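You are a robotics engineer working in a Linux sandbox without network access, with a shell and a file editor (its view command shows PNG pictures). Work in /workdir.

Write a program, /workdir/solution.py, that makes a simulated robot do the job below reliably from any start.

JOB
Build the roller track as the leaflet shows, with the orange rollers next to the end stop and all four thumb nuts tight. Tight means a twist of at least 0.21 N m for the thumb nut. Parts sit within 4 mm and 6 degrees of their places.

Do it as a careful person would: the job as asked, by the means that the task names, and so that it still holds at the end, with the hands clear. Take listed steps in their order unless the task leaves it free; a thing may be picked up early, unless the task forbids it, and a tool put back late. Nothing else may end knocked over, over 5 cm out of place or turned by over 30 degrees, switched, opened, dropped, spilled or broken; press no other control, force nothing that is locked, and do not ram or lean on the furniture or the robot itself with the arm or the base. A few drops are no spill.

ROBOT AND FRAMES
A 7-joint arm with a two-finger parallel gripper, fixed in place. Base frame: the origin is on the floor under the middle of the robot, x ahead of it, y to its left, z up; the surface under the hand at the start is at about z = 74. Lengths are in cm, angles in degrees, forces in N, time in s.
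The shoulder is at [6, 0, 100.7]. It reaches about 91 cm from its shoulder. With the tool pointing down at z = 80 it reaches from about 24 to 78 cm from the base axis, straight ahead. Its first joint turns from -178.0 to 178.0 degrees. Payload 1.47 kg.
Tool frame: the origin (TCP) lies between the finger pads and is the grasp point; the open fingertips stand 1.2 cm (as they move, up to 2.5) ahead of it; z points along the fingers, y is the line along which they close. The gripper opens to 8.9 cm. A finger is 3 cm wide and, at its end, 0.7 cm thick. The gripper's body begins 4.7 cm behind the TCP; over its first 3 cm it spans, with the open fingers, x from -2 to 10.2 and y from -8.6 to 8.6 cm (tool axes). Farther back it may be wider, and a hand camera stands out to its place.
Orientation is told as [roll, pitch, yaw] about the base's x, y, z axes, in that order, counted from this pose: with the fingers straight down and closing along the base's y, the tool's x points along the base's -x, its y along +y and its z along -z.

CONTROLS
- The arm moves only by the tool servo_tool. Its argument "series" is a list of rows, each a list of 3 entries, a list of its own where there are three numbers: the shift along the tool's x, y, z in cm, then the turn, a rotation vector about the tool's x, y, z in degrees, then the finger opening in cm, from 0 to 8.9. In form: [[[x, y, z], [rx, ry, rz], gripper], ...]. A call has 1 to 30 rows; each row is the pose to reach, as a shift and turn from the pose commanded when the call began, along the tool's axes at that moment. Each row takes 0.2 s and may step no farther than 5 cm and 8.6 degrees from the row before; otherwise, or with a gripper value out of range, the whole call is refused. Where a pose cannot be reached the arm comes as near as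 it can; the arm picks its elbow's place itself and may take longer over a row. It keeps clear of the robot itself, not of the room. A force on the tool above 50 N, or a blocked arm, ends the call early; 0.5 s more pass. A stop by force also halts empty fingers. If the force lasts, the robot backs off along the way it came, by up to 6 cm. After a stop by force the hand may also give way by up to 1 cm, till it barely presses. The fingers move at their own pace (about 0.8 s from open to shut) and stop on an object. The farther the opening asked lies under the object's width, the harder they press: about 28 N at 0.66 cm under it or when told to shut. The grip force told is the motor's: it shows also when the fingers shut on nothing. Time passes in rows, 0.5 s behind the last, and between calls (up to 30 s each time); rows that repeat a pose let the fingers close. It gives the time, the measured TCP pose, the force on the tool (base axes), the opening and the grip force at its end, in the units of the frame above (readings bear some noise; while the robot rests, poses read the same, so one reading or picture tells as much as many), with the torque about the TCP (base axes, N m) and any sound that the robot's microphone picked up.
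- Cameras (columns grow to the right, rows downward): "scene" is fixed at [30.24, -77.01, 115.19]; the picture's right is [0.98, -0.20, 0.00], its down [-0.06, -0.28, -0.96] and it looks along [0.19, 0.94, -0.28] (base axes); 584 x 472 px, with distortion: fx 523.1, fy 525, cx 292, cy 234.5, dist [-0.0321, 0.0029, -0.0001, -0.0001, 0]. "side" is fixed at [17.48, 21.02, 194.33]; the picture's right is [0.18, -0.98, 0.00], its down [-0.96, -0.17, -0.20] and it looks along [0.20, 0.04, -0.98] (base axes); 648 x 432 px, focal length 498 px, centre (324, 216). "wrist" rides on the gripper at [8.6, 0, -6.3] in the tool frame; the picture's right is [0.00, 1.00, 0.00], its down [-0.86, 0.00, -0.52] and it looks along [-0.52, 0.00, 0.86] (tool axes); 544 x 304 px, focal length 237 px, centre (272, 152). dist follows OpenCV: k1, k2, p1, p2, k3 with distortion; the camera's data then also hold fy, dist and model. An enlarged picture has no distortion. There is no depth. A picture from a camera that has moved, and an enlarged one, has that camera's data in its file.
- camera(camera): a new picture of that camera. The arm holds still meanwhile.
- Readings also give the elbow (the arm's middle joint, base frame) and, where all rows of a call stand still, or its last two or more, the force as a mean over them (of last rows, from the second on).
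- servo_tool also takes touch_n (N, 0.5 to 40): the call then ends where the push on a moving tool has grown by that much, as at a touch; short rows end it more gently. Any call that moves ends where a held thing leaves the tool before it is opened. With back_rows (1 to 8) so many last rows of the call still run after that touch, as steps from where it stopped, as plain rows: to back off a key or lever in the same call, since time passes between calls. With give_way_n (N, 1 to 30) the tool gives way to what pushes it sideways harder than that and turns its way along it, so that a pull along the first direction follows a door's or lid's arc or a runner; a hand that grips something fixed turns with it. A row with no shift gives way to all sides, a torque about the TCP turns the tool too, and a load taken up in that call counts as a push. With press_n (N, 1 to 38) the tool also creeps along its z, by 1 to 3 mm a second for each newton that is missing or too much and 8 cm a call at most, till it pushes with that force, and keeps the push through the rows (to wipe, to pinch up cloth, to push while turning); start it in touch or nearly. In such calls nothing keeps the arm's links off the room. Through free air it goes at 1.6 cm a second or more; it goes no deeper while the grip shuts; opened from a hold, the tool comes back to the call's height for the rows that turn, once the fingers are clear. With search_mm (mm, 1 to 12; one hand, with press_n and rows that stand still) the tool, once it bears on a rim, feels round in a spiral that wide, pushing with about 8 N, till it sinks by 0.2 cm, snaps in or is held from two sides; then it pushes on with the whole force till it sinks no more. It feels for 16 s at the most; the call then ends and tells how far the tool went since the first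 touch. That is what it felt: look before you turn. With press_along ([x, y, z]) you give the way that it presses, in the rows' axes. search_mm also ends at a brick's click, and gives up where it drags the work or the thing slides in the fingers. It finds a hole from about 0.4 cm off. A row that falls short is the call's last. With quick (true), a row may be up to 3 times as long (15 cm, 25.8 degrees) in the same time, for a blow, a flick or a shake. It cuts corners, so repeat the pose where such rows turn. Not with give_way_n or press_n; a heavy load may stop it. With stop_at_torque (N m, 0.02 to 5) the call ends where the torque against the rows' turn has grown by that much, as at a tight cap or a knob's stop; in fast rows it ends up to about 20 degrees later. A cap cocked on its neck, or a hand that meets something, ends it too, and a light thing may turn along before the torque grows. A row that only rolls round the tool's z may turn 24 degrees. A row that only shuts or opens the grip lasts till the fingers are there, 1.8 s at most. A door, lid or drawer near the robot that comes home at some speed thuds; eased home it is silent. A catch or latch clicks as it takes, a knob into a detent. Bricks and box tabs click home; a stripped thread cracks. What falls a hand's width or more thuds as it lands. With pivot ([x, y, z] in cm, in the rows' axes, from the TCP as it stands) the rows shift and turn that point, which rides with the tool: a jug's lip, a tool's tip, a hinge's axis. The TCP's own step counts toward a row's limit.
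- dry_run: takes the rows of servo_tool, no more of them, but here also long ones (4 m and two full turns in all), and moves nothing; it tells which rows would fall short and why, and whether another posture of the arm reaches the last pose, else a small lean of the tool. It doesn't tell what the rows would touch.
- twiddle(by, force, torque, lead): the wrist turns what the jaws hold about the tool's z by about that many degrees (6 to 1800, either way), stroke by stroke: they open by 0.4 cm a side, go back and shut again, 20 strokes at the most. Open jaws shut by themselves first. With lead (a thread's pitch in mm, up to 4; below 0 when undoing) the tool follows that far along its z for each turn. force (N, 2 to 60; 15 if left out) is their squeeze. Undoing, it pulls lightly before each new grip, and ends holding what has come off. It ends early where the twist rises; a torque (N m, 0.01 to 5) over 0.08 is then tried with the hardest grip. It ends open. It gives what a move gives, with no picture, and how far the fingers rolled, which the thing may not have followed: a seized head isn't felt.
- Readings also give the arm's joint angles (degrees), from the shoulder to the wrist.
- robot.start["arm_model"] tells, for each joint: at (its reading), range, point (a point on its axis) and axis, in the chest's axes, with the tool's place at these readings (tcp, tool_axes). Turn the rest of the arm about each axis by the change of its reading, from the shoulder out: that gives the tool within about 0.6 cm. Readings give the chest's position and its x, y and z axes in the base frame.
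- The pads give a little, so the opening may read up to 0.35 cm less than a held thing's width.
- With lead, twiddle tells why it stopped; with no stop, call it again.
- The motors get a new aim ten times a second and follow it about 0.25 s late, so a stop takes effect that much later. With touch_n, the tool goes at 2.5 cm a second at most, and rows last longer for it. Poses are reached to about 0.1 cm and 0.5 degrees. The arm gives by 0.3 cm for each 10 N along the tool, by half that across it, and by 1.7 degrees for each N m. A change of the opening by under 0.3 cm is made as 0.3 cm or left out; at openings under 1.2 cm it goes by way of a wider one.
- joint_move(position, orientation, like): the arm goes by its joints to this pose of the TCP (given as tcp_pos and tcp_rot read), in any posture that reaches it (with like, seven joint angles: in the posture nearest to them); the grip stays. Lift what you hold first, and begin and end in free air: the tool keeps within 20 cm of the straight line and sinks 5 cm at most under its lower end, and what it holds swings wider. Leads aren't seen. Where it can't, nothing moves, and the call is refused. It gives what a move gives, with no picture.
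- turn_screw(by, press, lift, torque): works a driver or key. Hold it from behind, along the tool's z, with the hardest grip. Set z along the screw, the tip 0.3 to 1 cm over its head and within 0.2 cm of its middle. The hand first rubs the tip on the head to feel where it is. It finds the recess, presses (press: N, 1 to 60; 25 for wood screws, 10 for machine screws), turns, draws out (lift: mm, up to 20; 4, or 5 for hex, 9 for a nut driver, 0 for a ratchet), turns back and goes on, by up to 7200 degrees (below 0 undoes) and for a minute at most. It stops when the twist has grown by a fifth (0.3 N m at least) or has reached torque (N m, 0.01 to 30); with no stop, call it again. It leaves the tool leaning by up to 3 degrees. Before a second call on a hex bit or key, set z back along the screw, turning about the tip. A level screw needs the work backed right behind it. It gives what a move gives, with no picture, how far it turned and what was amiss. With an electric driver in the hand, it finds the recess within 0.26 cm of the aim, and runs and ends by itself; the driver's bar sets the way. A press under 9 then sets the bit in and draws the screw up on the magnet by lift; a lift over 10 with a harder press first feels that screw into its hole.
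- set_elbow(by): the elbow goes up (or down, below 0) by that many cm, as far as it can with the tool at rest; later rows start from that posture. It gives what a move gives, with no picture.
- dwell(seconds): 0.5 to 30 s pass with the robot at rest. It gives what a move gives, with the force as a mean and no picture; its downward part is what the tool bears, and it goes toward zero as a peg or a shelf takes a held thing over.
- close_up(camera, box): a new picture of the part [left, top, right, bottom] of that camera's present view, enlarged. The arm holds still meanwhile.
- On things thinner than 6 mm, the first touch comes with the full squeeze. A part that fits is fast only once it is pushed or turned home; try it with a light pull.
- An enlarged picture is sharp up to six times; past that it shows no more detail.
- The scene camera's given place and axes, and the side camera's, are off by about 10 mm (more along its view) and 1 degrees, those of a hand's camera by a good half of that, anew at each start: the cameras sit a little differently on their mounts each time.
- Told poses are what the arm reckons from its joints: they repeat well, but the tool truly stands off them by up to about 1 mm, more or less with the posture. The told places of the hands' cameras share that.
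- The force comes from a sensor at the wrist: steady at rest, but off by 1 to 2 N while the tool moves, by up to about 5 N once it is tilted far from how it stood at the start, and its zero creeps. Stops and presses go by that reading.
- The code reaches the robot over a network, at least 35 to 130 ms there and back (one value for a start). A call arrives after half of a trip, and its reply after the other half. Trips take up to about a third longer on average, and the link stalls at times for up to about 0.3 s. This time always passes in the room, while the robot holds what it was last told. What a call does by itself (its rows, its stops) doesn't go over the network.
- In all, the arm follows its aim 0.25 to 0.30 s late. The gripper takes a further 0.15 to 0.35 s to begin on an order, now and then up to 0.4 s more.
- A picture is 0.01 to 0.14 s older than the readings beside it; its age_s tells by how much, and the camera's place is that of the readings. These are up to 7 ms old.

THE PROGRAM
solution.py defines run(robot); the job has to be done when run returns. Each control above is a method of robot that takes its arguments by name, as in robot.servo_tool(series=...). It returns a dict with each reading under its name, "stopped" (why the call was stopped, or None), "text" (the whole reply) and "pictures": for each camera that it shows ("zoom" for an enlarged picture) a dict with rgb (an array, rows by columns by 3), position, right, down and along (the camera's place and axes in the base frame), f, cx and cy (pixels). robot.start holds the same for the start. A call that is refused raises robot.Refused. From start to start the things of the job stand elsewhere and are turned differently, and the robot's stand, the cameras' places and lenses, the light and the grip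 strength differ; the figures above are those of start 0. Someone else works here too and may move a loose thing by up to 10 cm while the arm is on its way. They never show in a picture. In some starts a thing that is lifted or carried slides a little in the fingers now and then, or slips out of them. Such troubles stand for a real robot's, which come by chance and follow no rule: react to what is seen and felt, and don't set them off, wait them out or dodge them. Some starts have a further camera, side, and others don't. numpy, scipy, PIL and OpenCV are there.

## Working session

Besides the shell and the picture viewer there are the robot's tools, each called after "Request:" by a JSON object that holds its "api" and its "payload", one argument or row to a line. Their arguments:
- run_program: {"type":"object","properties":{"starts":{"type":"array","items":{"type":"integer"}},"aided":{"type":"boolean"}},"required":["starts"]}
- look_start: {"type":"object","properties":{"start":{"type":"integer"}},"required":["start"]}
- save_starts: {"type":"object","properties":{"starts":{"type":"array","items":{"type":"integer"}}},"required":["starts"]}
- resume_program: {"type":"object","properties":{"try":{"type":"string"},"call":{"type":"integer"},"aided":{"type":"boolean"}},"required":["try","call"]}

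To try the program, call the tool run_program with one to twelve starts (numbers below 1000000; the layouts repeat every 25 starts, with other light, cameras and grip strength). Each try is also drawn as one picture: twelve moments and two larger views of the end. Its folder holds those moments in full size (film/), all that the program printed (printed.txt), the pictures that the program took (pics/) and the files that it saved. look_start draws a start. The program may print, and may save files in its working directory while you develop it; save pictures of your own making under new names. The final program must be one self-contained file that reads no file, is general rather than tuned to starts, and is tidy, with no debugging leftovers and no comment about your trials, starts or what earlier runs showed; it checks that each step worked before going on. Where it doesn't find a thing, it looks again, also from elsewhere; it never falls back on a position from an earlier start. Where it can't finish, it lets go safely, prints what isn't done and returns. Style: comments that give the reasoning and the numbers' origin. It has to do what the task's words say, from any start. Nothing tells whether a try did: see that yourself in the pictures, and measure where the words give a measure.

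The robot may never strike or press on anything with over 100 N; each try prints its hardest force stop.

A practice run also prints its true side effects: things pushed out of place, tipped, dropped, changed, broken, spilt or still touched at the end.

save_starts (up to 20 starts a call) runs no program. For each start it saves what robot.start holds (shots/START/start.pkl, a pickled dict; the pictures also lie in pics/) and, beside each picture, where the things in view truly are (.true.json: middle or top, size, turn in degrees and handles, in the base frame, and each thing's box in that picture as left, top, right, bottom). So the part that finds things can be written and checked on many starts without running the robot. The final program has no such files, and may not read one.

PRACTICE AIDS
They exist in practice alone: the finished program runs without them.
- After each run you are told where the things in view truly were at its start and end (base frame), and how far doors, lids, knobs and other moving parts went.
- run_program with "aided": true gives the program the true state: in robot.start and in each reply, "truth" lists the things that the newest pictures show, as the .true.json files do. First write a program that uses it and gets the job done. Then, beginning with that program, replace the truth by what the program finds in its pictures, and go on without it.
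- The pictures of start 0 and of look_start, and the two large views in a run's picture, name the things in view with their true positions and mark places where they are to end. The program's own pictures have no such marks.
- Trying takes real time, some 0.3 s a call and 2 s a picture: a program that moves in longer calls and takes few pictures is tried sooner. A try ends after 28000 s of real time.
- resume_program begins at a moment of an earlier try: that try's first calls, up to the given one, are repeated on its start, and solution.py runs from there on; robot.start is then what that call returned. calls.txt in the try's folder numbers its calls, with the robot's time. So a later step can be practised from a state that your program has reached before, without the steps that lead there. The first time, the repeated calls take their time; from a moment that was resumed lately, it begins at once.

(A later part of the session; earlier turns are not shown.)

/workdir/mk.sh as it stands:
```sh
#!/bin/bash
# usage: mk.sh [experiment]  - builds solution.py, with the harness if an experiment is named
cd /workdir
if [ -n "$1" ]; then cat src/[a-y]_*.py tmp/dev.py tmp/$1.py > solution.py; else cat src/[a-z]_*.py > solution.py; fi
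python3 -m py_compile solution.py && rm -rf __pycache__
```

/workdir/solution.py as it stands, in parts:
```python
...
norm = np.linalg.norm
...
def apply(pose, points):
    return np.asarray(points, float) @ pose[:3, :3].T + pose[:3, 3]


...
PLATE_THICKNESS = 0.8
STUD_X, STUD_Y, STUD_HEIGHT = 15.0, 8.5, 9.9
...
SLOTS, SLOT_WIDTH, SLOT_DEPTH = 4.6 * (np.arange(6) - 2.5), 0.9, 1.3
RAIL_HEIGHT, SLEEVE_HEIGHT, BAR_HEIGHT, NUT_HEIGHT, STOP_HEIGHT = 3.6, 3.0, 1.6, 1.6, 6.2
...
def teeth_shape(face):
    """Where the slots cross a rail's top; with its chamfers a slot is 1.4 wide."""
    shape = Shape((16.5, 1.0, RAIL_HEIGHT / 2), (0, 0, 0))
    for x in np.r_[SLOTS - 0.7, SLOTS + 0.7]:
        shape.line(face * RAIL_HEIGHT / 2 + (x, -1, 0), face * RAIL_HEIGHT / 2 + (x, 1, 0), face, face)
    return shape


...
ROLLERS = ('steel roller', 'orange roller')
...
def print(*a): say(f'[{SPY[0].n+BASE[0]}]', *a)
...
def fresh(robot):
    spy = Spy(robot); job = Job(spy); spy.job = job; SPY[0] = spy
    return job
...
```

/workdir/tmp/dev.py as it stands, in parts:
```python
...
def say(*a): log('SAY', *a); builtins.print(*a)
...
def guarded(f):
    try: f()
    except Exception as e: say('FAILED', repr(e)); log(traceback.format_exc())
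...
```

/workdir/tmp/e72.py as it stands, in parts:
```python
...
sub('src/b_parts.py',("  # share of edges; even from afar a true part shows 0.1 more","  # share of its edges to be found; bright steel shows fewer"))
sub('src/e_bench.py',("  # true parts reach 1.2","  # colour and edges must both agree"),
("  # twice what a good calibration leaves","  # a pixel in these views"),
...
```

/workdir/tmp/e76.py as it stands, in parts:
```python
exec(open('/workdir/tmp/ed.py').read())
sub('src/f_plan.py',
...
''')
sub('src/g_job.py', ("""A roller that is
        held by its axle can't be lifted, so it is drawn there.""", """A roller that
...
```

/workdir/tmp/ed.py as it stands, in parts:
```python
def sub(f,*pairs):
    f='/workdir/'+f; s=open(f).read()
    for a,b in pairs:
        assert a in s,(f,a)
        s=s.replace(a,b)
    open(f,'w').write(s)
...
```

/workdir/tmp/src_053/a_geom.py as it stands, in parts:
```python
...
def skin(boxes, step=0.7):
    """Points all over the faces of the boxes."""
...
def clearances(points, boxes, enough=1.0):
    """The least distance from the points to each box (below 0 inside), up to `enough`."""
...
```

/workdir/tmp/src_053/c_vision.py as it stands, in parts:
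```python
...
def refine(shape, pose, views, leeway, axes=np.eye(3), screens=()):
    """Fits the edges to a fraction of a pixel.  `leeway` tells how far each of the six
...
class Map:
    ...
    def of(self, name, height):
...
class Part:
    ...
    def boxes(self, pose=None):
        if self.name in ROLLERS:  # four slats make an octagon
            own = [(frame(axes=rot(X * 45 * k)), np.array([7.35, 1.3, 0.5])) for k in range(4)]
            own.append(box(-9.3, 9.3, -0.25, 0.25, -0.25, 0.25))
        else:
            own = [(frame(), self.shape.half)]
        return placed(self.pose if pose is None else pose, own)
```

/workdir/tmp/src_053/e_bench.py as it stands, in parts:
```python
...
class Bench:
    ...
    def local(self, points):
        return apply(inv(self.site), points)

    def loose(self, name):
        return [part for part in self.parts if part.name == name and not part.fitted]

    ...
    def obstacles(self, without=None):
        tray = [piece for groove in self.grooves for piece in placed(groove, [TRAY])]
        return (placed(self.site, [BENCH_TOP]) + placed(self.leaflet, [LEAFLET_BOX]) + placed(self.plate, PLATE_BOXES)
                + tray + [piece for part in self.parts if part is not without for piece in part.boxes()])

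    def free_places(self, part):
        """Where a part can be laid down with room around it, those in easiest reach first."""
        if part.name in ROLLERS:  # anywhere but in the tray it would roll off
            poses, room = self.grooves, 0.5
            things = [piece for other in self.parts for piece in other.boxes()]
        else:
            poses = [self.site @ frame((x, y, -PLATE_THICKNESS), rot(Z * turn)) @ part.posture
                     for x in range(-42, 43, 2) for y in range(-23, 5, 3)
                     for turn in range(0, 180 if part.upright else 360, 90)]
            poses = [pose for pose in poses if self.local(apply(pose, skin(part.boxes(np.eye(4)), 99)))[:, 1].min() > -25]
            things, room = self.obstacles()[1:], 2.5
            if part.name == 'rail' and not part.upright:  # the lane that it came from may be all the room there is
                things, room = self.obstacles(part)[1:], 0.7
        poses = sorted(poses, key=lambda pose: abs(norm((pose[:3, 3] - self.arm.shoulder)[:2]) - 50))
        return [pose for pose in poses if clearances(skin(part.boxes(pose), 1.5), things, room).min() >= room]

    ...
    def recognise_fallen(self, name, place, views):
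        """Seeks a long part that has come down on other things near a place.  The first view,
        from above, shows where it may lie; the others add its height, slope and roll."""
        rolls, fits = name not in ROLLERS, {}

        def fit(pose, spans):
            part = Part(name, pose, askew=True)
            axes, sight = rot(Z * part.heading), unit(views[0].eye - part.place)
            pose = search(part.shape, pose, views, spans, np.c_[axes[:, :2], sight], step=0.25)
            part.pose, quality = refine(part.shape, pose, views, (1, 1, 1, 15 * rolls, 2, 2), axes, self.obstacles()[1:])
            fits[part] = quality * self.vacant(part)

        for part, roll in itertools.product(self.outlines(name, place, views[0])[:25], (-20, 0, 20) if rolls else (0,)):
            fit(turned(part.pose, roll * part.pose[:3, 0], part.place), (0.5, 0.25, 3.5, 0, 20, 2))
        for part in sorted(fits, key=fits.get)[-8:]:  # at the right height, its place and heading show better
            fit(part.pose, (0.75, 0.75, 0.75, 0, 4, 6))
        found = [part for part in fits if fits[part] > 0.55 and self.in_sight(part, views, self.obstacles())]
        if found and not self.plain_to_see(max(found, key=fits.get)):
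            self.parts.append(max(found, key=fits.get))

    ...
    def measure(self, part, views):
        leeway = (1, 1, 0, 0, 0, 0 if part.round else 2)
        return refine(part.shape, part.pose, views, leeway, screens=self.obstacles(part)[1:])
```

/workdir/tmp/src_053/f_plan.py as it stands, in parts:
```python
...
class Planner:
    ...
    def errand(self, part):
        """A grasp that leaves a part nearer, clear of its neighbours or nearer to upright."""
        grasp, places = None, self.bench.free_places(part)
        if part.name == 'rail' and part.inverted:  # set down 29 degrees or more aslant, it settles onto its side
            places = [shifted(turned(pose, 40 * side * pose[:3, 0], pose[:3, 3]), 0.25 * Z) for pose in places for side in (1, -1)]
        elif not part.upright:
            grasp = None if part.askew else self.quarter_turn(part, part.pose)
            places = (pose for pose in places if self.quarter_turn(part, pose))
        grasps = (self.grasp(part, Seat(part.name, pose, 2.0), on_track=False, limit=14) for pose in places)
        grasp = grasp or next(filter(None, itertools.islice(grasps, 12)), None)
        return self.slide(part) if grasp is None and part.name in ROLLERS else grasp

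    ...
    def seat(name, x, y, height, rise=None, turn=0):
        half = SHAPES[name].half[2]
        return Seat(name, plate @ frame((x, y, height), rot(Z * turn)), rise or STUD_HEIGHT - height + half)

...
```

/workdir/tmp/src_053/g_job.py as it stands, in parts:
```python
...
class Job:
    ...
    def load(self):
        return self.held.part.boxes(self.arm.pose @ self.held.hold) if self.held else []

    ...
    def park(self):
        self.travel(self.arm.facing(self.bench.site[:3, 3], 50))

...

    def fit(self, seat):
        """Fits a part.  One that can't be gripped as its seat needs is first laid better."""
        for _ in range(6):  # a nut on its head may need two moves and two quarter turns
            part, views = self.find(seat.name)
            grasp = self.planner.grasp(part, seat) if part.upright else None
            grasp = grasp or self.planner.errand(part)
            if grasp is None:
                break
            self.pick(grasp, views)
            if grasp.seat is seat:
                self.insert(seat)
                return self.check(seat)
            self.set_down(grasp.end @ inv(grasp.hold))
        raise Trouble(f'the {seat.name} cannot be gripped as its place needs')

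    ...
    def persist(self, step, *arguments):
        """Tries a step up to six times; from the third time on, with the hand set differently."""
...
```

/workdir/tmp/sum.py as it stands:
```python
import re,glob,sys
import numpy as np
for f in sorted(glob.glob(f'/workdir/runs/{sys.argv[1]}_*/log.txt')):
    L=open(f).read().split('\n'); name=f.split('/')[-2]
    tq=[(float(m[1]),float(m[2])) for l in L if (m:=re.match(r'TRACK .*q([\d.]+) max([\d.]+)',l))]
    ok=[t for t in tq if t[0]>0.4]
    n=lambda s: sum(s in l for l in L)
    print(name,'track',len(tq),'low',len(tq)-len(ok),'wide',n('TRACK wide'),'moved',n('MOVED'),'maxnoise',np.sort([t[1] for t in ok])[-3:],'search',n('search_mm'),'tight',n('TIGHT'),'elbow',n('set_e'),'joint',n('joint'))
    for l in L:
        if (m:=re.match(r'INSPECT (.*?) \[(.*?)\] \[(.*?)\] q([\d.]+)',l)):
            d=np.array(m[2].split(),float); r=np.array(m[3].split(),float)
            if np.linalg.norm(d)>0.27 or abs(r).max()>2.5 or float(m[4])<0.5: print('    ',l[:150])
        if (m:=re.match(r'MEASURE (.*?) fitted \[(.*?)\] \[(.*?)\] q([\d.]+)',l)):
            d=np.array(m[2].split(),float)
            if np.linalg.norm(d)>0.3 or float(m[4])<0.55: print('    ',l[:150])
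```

View /workdir/tmp/g.png

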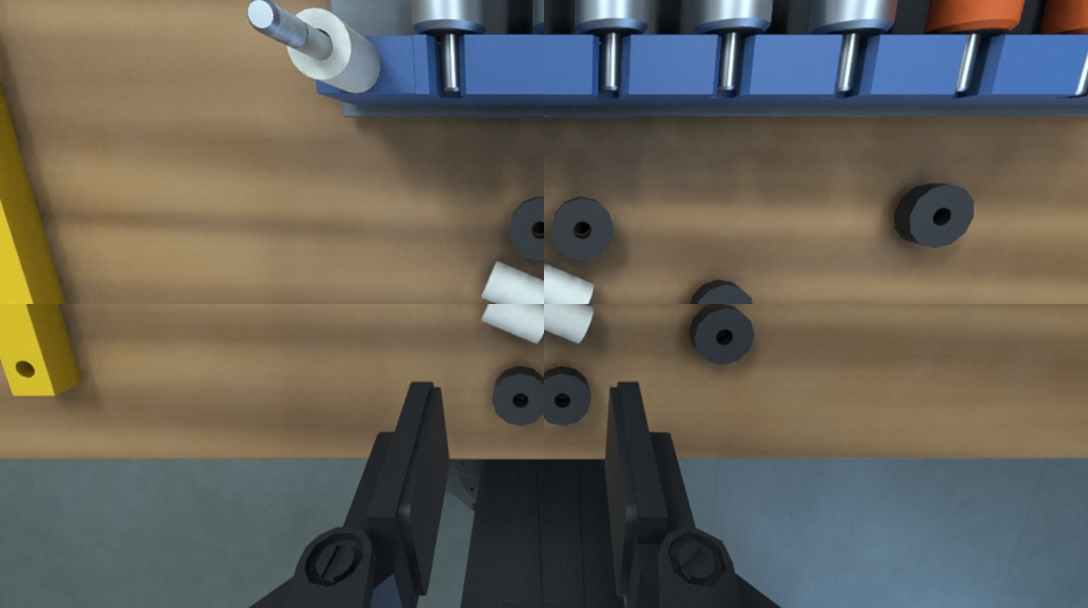

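```bash
cd /workdir && cat > tmp/e77.py <<'EOF'
exec(open('/workdir/tmp/ed.py').read())
sub('src/g_job.py',
("""    def fit(self, seat):
        \"\"\"Fits a part.  One that can't be gripped as its seat needs is first laid better.\"\"\"
""", """    def make_room(self, part, views):
        \"\"\"A grasp that takes the nearest loose neighbour of a part away, or None.\"\"\"
        for other in self.bench.neighbours(part):
            other.pose = self.bench.measure(other, views)[0]
            grasp = self.planner.errand(other)
            if grasp is not None:
                return grasp
        return None

    def fit(self, seat):
        \"\"\"Fits a part.  One that can't be gripped as its seat needs is first laid better or given room.\"\"\"
"""),
("grasp = grasp or self.planner.errand(part)\n", "grasp = grasp or self.planner.errand(part) or self.make_room(part, views)\n"))
sub('src/e_bench.py',
("    def free_places(self, part):", """    def neighbours(self, part):
        \"\"\"The loose parts that leave less than a finger's width (3) beside a part, the nearest first.\"\"\"
        room = {other: clearances(skin(part.boxes()), other.boxes(), 3.0).min()
                for other in self.parts if other is not part and not other.fitted}
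        return sorted((other for other in room if room[other] < 3), key=room.get)

    def free_places(self, part):"""))
EOF
python3 tmp/e77.py; grep -A1 "==== sleeve \[15.  -8.5" runs/053_start152/log.txt | head -2
```

```text
==== sleeve [15.  -8.5  5.1]
STATE 473
```

```bash
cd /workdir && cat > tmp/x8.py <<EOF
def run(robot):
    job = load(robot, '/workdir/runs/053_start152/state_473.pkl')
    def go():
        job.persist(job.complete, job.bench.seats[12]); say('IN')
    guarded(go); job.park()
EOF
./mk.sh x8
```

```text
(no output)
```

Request:
{"api": "resume_program", "payload": {
  "try": "053_start152",
  "call": 473,
  "aided": true
}}

```text
start 152: the program ran to its end; ended at 1164 s after 124 calls; force stops 0; side effects: none; picture: runs/054_start152/film.png
truly, at the start (base frame, cm): slotted side rail middle [63.1, 14.5, 75.8], turned 179.0 degrees; guide bar middle [62.5, 25.2, 74.8], turned 0.0 degrees; slotted side rail middle [63.3, 19.2, 75.8], turned 0.0 degrees; guide bar middle [58.5, 38.4, 74.8], turned 146.0 degrees; steel roller middle [49.4, -44.7, 76.2], turned 0.0 degrees; steel roller middle [60.2, -45.5, 76.2], turned 0.0 degrees; steel roller middle [65.6, -45.8, 76.2], turned 0.0 degrees; steel roller middle [76.4, -46.5, 76.2], turned 0.0 degrees; brake roller middle [54.8, -45.1, 76.2], turned 0.0 degrees; brake roller middle [71.0, -46.2, 76.2], turned 0.0 degrees; spacer sleeve middle [50.9, 7.5, 75.5], turned -76.0 degrees; spacer sleeve middle [42.7, -10.1, 75.5], turned 160.0 degrees; spacer sleeve middle [51.3, -26.2, 75.5], turned 17.0 degrees; spacer sleeve middle [54.9, -8.9, 75.5], turned 0.0 degrees; end stop middle [50.0, -31.8, 77.1], turned -91.0 degrees; thumb nut middle [53.4, -1.2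, 74.8], turned -147.0 degrees
truly, at the end (base frame, cm): slotted side rail middle [77.0, -9.1, 76.6], turned 90.0 degrees; guide bar middle [62.5, 25.2, 74.8], turned 0.0 degrees; slotted side rail middle [60.0, -9.0, 76.6], turned -90.0 degrees; guide bar middle [58.5, 38.4, 74.8], turned 146.0 degrees; steel roller middle [68.5, 2.5, 77.5], turned -90.0 degrees; steel roller middle [68.5, -2.2, 77.5], turned -90.0 degrees; steel roller middle [68.5, -6.7, 77.5], turned -90.0 degrees; steel roller middle [68.5, -11.3, 77.5], turned -90.0 degrees; brake roller middle [68.5, -15.9, 77.5], turned -90.0 degrees; brake roller middle [68.3, -20.6, 77.5], turned -90.0 degrees; spacer sleeve middle [60.0, -24.1, 79.9], turned 52.0 degrees; spacer sleeve middle [77.0, 6.0, 79.9], turned -112.0 degrees; spacer sleeve middle [60.1, 6.0, 79.9], turned 47.0 degrees; spacer sleeve middle [77.0, -24.1, 79.9], turned 30.0 degrees; end stop middle [68.5, -24.0, 77.9], turned -90.0 degrees; thumb nut middle [45.5, -31.0, 74.8], turned -177.0 degrees
[500] ['heard: thud']
[500] Trouble: stopped in row 18: the held thing left the tool; the commanded pose is now the measured one
IN
```

```bash
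cd /workdir && grep -v "NONE\|  #" runs/054_start152/log.txt | cut -c1-200; python3 tmp/sum.py 053
```

```text
==== sleeve [15.  -8.5  5.1]
STATE 473
RECOGNISE 19 cpu0.9
ERRAND sleeve None cpu4.6
PLAN nut at [ -7.84 -15.14   0.  ] p-0 tip[ 0.    0.   -0.53] r0/0 sw-14/-7 o4.1 cpu0.3
ERRAND nut (np.float64(1.0), np.float64(1.0), array([ -7.84, -15.14,   0.  ]), array([ 22., -23.,   0.])) cpu0.9
MEASURE nut loose [-0.01  0.02  0.  ] [0. 0. 0.] q0.99 TRUE[ 0.1  -0.04 -0.01] yaw-147.0 tilt0
INSPECT nut [0.07 0.01 0.03] [ 0.17 -0.33  0.  ] q0.92 TRUE[ 0.12 -0.04 -0.02] yaw-147.0 tilt0
RECOGNISE 19 cpu0.8
ERRAND sleeve None cpu4.5
PLAN nut at [ -8.79 -22.83   0.  ] p-0 tip[ 0.    0.   -0.53] r0/0 sw0/-0 o4.1 cpu0.3
ERRAND nut (np.float64(1.0), np.float64(1.0), array([ -8.79, -22.83,   0.  ]), array([-22., -14.,   0.])) cpu0.9
MEASURE nut loose [0.01 0.01 0.  ] [0. 0. 0.] q0.98 
INSPECT nut [ 0.03  0.02 -0.05] [ 0.07  0.17 -0.  ] q0.93 
SAY [500] ['heard: thud']
SAY [500] Trouble: stopped in row 18: the held thing left the tool; the commanded pose is now the measured one
LEAFLET [ 2.95 18.99 -0.8 ] [ 0.    0.   -7.55] 0.8115183246073299
RECOGNISE 19 cpu10.8
==== sleeve [15.  -8.5  5.1]
STATE 534
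RECOGNISE 19 cpu0.7
PLAN sleeve at [ -9.02 -18.29   0.2 ] p-90 tip[0.8 0.  0. ] r0/0 sw-114/52 o3.2 cpu0.3
ERRAND sleeve (np.float64(0.0), np.float64(0.0), array([ -9.02, -18.29,   0.2 ]), array([-40. , -23. ,   0.2])) cpu1.8
MEASURE sleeve loose [ 0.   -0.04 -0.07] [0.12 0.   0.  ] q0.99 TRUE[ 0.04 -0.03 -0.11] yaw-24.0 tilt90
INSPECT sleeve [-0.01 -0.01 -0.09] [ 0.05  0.04 -0.  ] q0.95 TRUE[ 0.   -0.03 -0.09] yaw-24.0 tilt90
RECOGNISE 19 cpu0.9
ERRAND sleeve (np.float64(0.0), np.float64(1.0), array([-39.98, -23.  ,   0.2 ]), array([-39.98, -23.  ,   1.2 ])) cpu2.1
MEASURE sleeve loose [ 0.   -0.03  0.11] [-0.2  0.   0. ] q1.00 TRUE[ 0.02  0.01 -0.11] yaw180.0 tilt90
INSPECT sleeve [0.02 0.01 0.06] [-0.01 -0.09 -0.  ] q1.00 TRUE[-0.01  0.   -0.1 ] yaw180.0 tilt90
RECOGNISE 19 cpu0.7
PLAN sleeve at [-40.09 -23.05   0.7 ] p-0 tip[ 0.   0.  -0.5] r0/0 sw7/9 o3.2 cpu0.4
MEASURE sleeve loose [ 0.01 -0.02  0.  ] [0. 0. 0.] q1.00 TRUE[ 0.07  0.   -0.01] yaw112.0 tilt0
INSPECT sleeve [0.1  0.01 0.04] [-0.23  0.26  0.  ] q1.00 TRUE[ 0.13  0.02 -0.02] yaw112.0 tilt0
TRACK  [-0.02  0.01  0.  ] [ 0.    0.   -0.18] q0.79 max0.07 cpu0.1
INSPECT sleeve [0. 0. 0.] [ 0.02 -0.08  0.  ] q0.98 TRUE[ 0.07 -0.03 -0.09] yaw52.0 tilt0
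INSPECT sleeve [-0.01  0.   -0.01] [-0.05 -0.15  0.  ] q0.71 TRUE[ 0.14 -0.04 -0.05] yaw52.0 tilt0
LOWER h0.04 [ 0.02 -0.06]
MEASURE sleeve fitted [0.06 0.06 0.07] [0. 0. 0.] q0.99 1 TRUE[ 0.09 -0.09 -0.01] yaw52.0 tilt0
SAY IN
053_start128 track 31 low 0 wide 0 moved 0 maxnoise [0.08 0.09 0.11] search 2 tight 8 elbow 16 joint 3
     MEASURE sleeve fitted [ 0.16 -0.05 -2.55] [ 0.  0. -0.] q0.40 4 TRUE[-3.98  9.96 -4.41] yaw38.0 tilt0
     INSPECT bar [0.   0.11 0.27] [ 0.65  0.11 -0.01] q0.75 TRUE[0.07 0.07 0.01] yaw90.0 tilt5
     INSPECT nut [0. 0. 0.] [-0.  0.  0.] q0.00 
053_start131 track 31 low 0 wide 0 moved 0 maxnoise [0.11 0.11 0.12] search 3 tight 8 elbow 15 joint 1
     INSPECT sleeve [0.01 0.   0.02] [-0.25  2.74  0.  ] q0.63 TRUE[ 0.03  0.07 -0.06] yaw-54.0 tilt2
053_start150 track 31 low 0 wide 0 moved 0 maxnoise [0.1  0.1  0.11] search 3 tight 8 elbow 29 joint 1
053_start151 track 31 low 0 wide 0 moved 0 maxnoise [0.09 0.1  0.14] search 0 tight 8 elbow 15 joint 2
     INSPECT nut [ 1.46 -0.04 -1.15] [-0.01 -2.7  -0.  ] q0.10 
053_start152 track 12 low 0 wide 0 moved 0 maxnoise [0.11 0.12 0.12] search 0 tight 0 elbow 15 joint 2
053_start154 track 31 low 0 wide 0 moved 0 maxnoise [0.14 0.14 0.15] search 2 tight 8 elbow 20 joint 1
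     INSPECT end stop [-0.   -0.03 -0.27] [-0.12 -0.28 -0.24] q0.93 TRUE[ 0.12 -0.   -0.03] yaw75.0 tilt0
053_start155 track 31 low 0 wide 0 moved 0 maxnoise [0.14 0.17 0.19] search 4 tight 8 elbow 30 joint 1
     INSPECT bar [0.   0.   0.06] [-0.    2.86 -0.08] q0.84 TRUE[ 0.11 -0.18 -0.05] yaw-90.0 tilt1
053_start157 track 31 low 0 wide 0 moved 0 maxnoise [0.18 0.2  0.22] search 3 tight 8 elbow 29 joint 1
053_start158 track 31 low 0 wide 0 moved 0 maxnoise [0.11 0.11 0.16] search 5 tight 8 elbow 21 joint 1
     INSPECT rail [-0.02 -0.01  0.  ] [ 0.12 -2.78  0.06] q0.92 TRUE[-0.07  0.03 -0.02] yaw-90.0 tilt3
     INSPECT end stop [-0.07 -0.01 -0.32] [-0.46 -0.17  0.05] q0.86 TRUE[-0.03  0.12  0.01] yaw147.0 tilt1
     INSPECT bar [0.   0.01 0.06] [-0.01  2.97 -0.1 ] q0.92 TRUE[-0.09  0.12  0.06] yaw90.0 tilt3
     INSPECT nut [ 0. -0. -0.] [-0. -0.  0.] q0.00 
053_start159 track 31 low 0 wide 0 moved 0 maxnoise [0.13 0.15 0.16] search 3 tight 8 elbow 35 joint 2
     INSPECT rail [-0.16  0.06 -0.75] [ 0.01  9.79 -0.34] q0.62 TRUE[ 0.05 -0.03 -1.69] yaw-90.0 tilt3
     INSPECT rail [ 0.04 -0.07 -0.96] [-0.12  0.26  0.19] q0.99 TRUE[-0.09 -0.06 -0.91] yaw-90.0 tilt1
     INSPECT end stop [-0.04 -0.01 -0.38] [-0.28 -1.63 -0.08] q0.93 TRUE[ 0.02  0.03 -0.47] yaw-90.0 tilt0
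053_start160 track 31 low 0 wide 0 moved 0 maxnoise [0.13 0.14 0.17] search 3 tight 8 elbow 24 joint 3
053_start161 track 31 low 0 wide 0 moved 0 maxnoise [0.13 0.13 0.14] search 5 tight 8 elbow 24 joint 2
     INSPECT orange roller [ 0.02 -0.    0.08] [ 0.   -0.   -0.31] q0.46 TRUE[-0.02 -0.05 -0.05] yaw-90.0 tilt90
     INSPECT nut [ 0.01  0.   -0.01] [-0.  0. -0.] q0.01 
```

```bash
cd /workdir && sed -n 140,256p src/c_vision.py; awk 'length>118{print FILENAME": "FNR": "length": "$0}' src/*.py
```

```text
    return pose, good / max(sum(m.expected for m in matches), 25)


def reconcile(sightings, plate):
    """A first guess at the plate and the mount, from where each view saw the plate."""
    marks = skin([box(-15, 15, -8, 8, 0, 1)], 15)

    def unpack(values):
        return varied(plate, np.eye(3), np.r_[values[6:9], 0, 0, values[9]]), frame(values[:3], rot(values[3:6]))

    def misses(values):
        trial, mount = unpack(values)
        return np.concatenate([apply(told @ mount @ seen - trial, marks).ravel() for told, seen in sightings]
                              + [0.03 * values[:6]])

    return unpack(least_squares(misses, np.zeros(10), loss='soft_l1', f_scale=0.05).x)


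def calibrate(views, plate, mount):
    """Solves for the camera's true mount and the level plate's pose together."""
    def unpack(values):
        new_mount = mount @ frame(values[:3], rot(values[3:6]))
        for view in views:
            view.correct(new_mount)
        return varied(plate, np.eye(3), np.r_[values[6:9], 0, 0, values[9]]), new_mount

    def misses(values):
        trial = unpack(values)[0]
        return np.concatenate([m.misses(trial) for m in matches] + [0.03 * values[:6]])

    unpack(np.zeros(10))
    for span in (0.3, 0.15, 0.08):
        matches = [Matches(view, PLATE, plate, span) for view in views]
        solution = least_squares(misses, np.zeros(10), loss='cauchy', f_scale=span / 3, max_nfev=20)
        plate, mount = unpack(solution.x)
    return plate, mount, np.median(abs(solution.fun))


def to_hsv(rgb):
    return cv2.split(cv2.cvtColor(rgb.astype(np.float32), cv2.COLOR_RGB2HSV))


def colour_mask(view, name):
    """Where the picture has a part's colour.  The bench's wood serves as a grey card: in a
    light that makes the plate's arrow white, its red, green and blue are 0.5, 0.39 and 0.3."""
    rgb = cv2.GaussianBlur(view.rgb, (0, 0), 0.8) / 255
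    hue, saturation, _ = to_hsv(rgb)
    wood = (abs(hue - 30) < 13) & (abs(saturation - 0.42) < 0.2)
    if wood.mean() > 0.03:
        rgb = rgb * [0.5, 0.39, 0.3] / np.median(rgb[wood], axis=0)
    hue, saturation, value = to_hsv(rgb)
    masks = {'rail': (abs(hue - 220) < 20) & (saturation > 0.3),
             'bar': (abs(hue - 44) < 8) & (saturation > 0.55),
             'orange roller': (abs(hue - 16) < 6) & (saturation > 0.6),
             'end stop': (abs(wrap(hue)) < 9) & (saturation > 0.45),
             'steel roller': (saturation < 0.22) & (value > 0.3),
             'sleeve': (saturation < 0.22) & (value > 0.58),
             'nut': (saturation < 0.22) & (value < 0.4)}
    return masks[name].astype(np.float32)


CELL = 0.2  # of the maps seen from above


class Map:
    """The views' colour masks laid onto a level plane, as if seen from straight above."""

    def __init__(self, views, low, high):
        self.views, self.low = views, np.array(low[:2], float)
        self.grid = np.stack(np.meshgrid(*[np.arange(a, b, CELL) for a, b in zip(low[:2], high[:2])]), -1)

    def of(self, name, height):
        points = np.dstack([self.grid, np.full(self.grid.shape[:2], height)])
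        total, weights = np.zeros((2, *self.grid.shape[:2]), np.float32)
        for view in self.views:
            pixels = view.project(points)
            weight = view.inside(pixels) * (unit(view.eye - points)[..., 2] ** 6)  # steep views count most
            free = np.ones(view.rgb.shape[:2], np.float32)
            for finger in view.fingers:
                cv2.fillConvexPoly(free, cv2.convexHull(view.project(skin([finger], 9)).astype(np.int32)), 0)
            pixels = pixels.astype(np.float32)
            weight *= cv2.remap(free, pixels, None, cv2.INTER_NEAREST)
            total += weight * cv2.remap(colour_mask(view, name), pixels, None, cv2.INTER_LINEAR)
            weights += weight
        return total / np.maximum(weights, 1e-6)

    def peaks(self, image, length, width, bore, count):
        """Places and headings at which a patch of this size (a ring, given a bore) is
        filled and its surroundings are not."""
        reach = int(np.hypot(length, width) / 2 / CELL) + 6
        u, v = np.meshgrid(*[np.arange(-reach, reach + 1) * CELL] * 2)
        best, heading = np.full(image.shape, -1.0), np.zeros(image.shape)
        for angle in [0] if bore else np.arange(0, 180, max(2.5, 40 / max(length, width))):
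            c, s = np.cos(np.radians(angle)), np.sin(np.radians(angle))
            if bore:
                out = np.maximum(np.hypot(u, v) - width / 2, bore - np.hypot(u, v))
            else:
                out = np.maximum(abs(c * u + s * v) - length / 2, abs(c * v - s * u) - width / 2)
            inner, outer = out < -0.1, (out > 0.2) & (out < 0.9)
            score = cv2.filter2D(image, -1, (inner / inner.sum() - outer / outer.sum()).astype(np.float32),
                                 borderType=cv2.BORDER_REPLICATE)
            heading[score > best] = angle
            best = np.maximum(best, score)
        found = []
        while len(found) < count and best.max() > 0.4:
            at = np.unravel_index(best.argmax(), best.shape)
            found.append((self.grid[at], heading[at], best[at]))
            local = (self.grid - self.grid[at]) @ rot(Z * heading[at])[:2, :2]
            best[(abs(local) < [0.9 * length, 0.9 * width]).all(-1)] = -1
        return found


def find_plate(views, bench):
    """The plate's pose by its white arrow, or None."""
    for view in views:
        plan = Map([view], view.eye - 70, view.eye + 70)
        count, labels = cv2.connectedComponents((plan.of('sleeve', bench + PLATE_THICKNESS) > 0.5).astype(np.uint8))
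src/c_vision.py: 113: 119:             at = np.clip((view.project(points) + 0.5) * shrink + 1, 0, np.array(strength.shape[:0:-1]) - 1).astype(int)
src/e_bench.py: 69: 122:             poses = [pose for pose in poses if self.local(apply(pose, skin(part.boxes(np.eye(4)), 99)))[:, 1].min() > -25]
src/e_bench.py: 173: 120:             outline = TRAY_THICKNESS + ROLLER_RADIUS if name in ROLLERS else posture[2, 3] * (1 if turn[1] % 180 else 2)
src/e_bench.py: 186: 125:         if part.name == 'rail' and part.inverted and refine(teeth_shape(-Z), part.pose, views, (1, 0, 0, 0, 0, 0))[1] > 0.25:
src/e_bench.py: 214: 121:             part.pose, quality = refine(part.shape, pose, views, (1, 1, 1, 15 * rolls, 2, 2), axes, self.obstacles()[1:])
src/e_bench.py: 217: 120:         for part, roll in itertools.product(self.outlines(name, place, views[0])[:25], (-20, 0, 20) if rolls else (0,)):
src/f_plan.py: 23: 121:                  'rail': (0, SLOTS[1] - SLOTS[0] - SLOT_WIDTH, SLOT_WIDTH - 0.7, (54, 46, 62), RAIL_HEIGHT - SLOT_DEPTH)}
src/f_plan.py: 170: 120:                 taking, start = self.stance(Seat(part.name, part.pose, 3.3), hold, opening, obstacles, 0, limit - total)
src/f_plan.py: 221: 119:                         limit, best = total, Grasp(part, Seat(part.name, end, 0), hold, start, end, width, width + 0.7)
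src/f_plan.py: 228: 131:             places = [shifted(turned(pose, 40 * side * pose[:3, 0], pose[:3, 3]), 0.25 * Z) for pose in places for side in (1, -1)]
src/g_job.py: 29: 123:         rise = max(0, self.bench.plate[2, 3] + STUD_HEIGHT + 1.6 * (not self.held) + 0.7 - apply(pose, points)[:, 2].min())
src/g_job.py: 97: 133:             known = min(bench.loose(name), key=lambda part: (not part.askew, not part.upright, norm(part.place - self.arm.shoulder)))
src/g_job.py: 99: 120:             views = self.look(known.place, 22 + 0.8 * known.shape.half[0], None if name in RINGS else known.pose[:3, 0])
src/g_job.py: 265: 120:             views = self.look(part.place, distance, part.pose[:3, 0]) if distance else [self.arm.close_up(part.boxes())]
src/g_job.py: 333: 120:             stopped = arm.follow([shifted(tool, Z * up) for tool, up in zip(stroke, heights)][2::2], stop_at_torque=0.2)
src/g_job.py: 452: 132:             print('The track is built; its nuts bear ' + ', '.join(f'{seat.twist:.2f}' for seat in self.bench.seats[-4:]) + ' N m.')
```

```bash
cd /workdir && cat > tmp/e78.py <<'EOF'
exec(open('/workdir/tmp/ed.py').read())
sub('src/c_vision.py', ("count, labels = cv2.connectedComponents((plan.of('sleeve', bench + PLATE_THICKNESS) > 0.5).astype(np.uint8))",
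 "white = plan.of('sleeve', bench + PLATE_THICKNESS) > 0.5\n        labels = cv2.connectedComponents(white.astype(np.uint8))[1]"))
sub('src/e_bench.py',
 ("""            poses = [pose for pose in poses if self.local(apply(pose, skin(part.boxes(np.eye(4)), 99)))[:, 1].min() > -25]
""", """            corners = skin(part.boxes(np.eye(4)), 99)
            poses = [pose for pose in poses if self.local(apply(pose, corners))[:, 1].min() > -25]  # 2.5 from the edge
"""),
 ("""        if part.name == 'rail' and part.inverted and refine(teeth_shape(-Z), part.pose, views, (1, 0, 0, 0, 0, 0))[1] > 0.25:
            return 0
""", """        if part.name == 'rail' and part.inverted:
            quality *= refine(teeth_shape(-Z), part.pose, views, (1, 0, 0, 0, 0, 0))[1] <= 0.25
"""),
 ("""            part.pose, quality = refine(part.shape, pose, views, (1, 1, 1, 15 * rolls, 2, 2), axes, self.obstacles()[1:])
""", """            part.pose, quality = refine(part.shape, pose, views, (1, 1, 1, 15 * rolls, 2, 2), axes, screens)
"""),
 ("rolls, fits = name not in ROLLERS, {}", "rolls, fits, screens = name not in ROLLERS, {}, self.obstacles()[1:]"))
sub('src/f_plan.py',
 ("""                 'rail': (0, SLOTS[1] - SLOTS[0] - SLOT_WIDTH, SLOT_WIDTH - 0.7, (54, 46, 62), RAIL_HEIGHT - SLOT_DEPTH)}""",
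  """                 'rail': (0, SLOTS[1] - SLOTS[0] - SLOT_WIDTH, SLOT_WIDTH - 0.7, (54, 46, 62),
                          RAIL_HEIGHT - SLOT_DEPTH)}"""),
 ("""0.25 * Z) for pose in places for side in (1, -1)]""", """0.25 * Z)
                      for pose in places for side in (1, -1)]"""))
sub('src/g_job.py',
 ("""        rise = max(0, self.bench.plate[2, 3] + STUD_HEIGHT + 1.6 * (not self.held) + 0.7 - apply(pose, points)[:, 2].min())
""", """        clear = self.bench.plate[2, 3] + STUD_HEIGHT + (0.7 if self.held else 2.3)  # a load is carried low
        rise = max(0, clear - apply(pose, points)[:, 2].min())
"""),
 ("""known = min(bench.loose(name), key=lambda part: (not part.askew, not part.upright, norm(part.place - self.arm.shoulder)))""",
  """known = min(bench.loose(name),
                        key=lambda part: (not part.askew, not part.upright, norm(part.place - self.arm.shoulder)))"""),
 ("""            print('The track is built; its nuts bear ' + ', '.join(f'{seat.twist:.2f}' for seat in self.bench.seats[-4:]) + ' N m.')""",
  """            twists = ', '.join(f'{seat.twist:.2f}' for seat in self.bench.seats[-4:])
            print(f'The track is built; its nuts bear {twists} N m.')"""))
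EOF
python3 tmp/e78.py; awk 'length>120{print FILENAME": "FNR": "length}' src/*.py
cat > tmp/x9.py <<'EOF'
def _skip(s, seat, *a): seat.twist = 0.3
Job.run_down = _skip; Job.pull_tight = _skip
def run(robot):
    guarded(fresh(robot).run)
EOF
./mk.sh x9; python3 -m pyflakes solution.py 2>/dev/null | head
```

```text
(no output)
```

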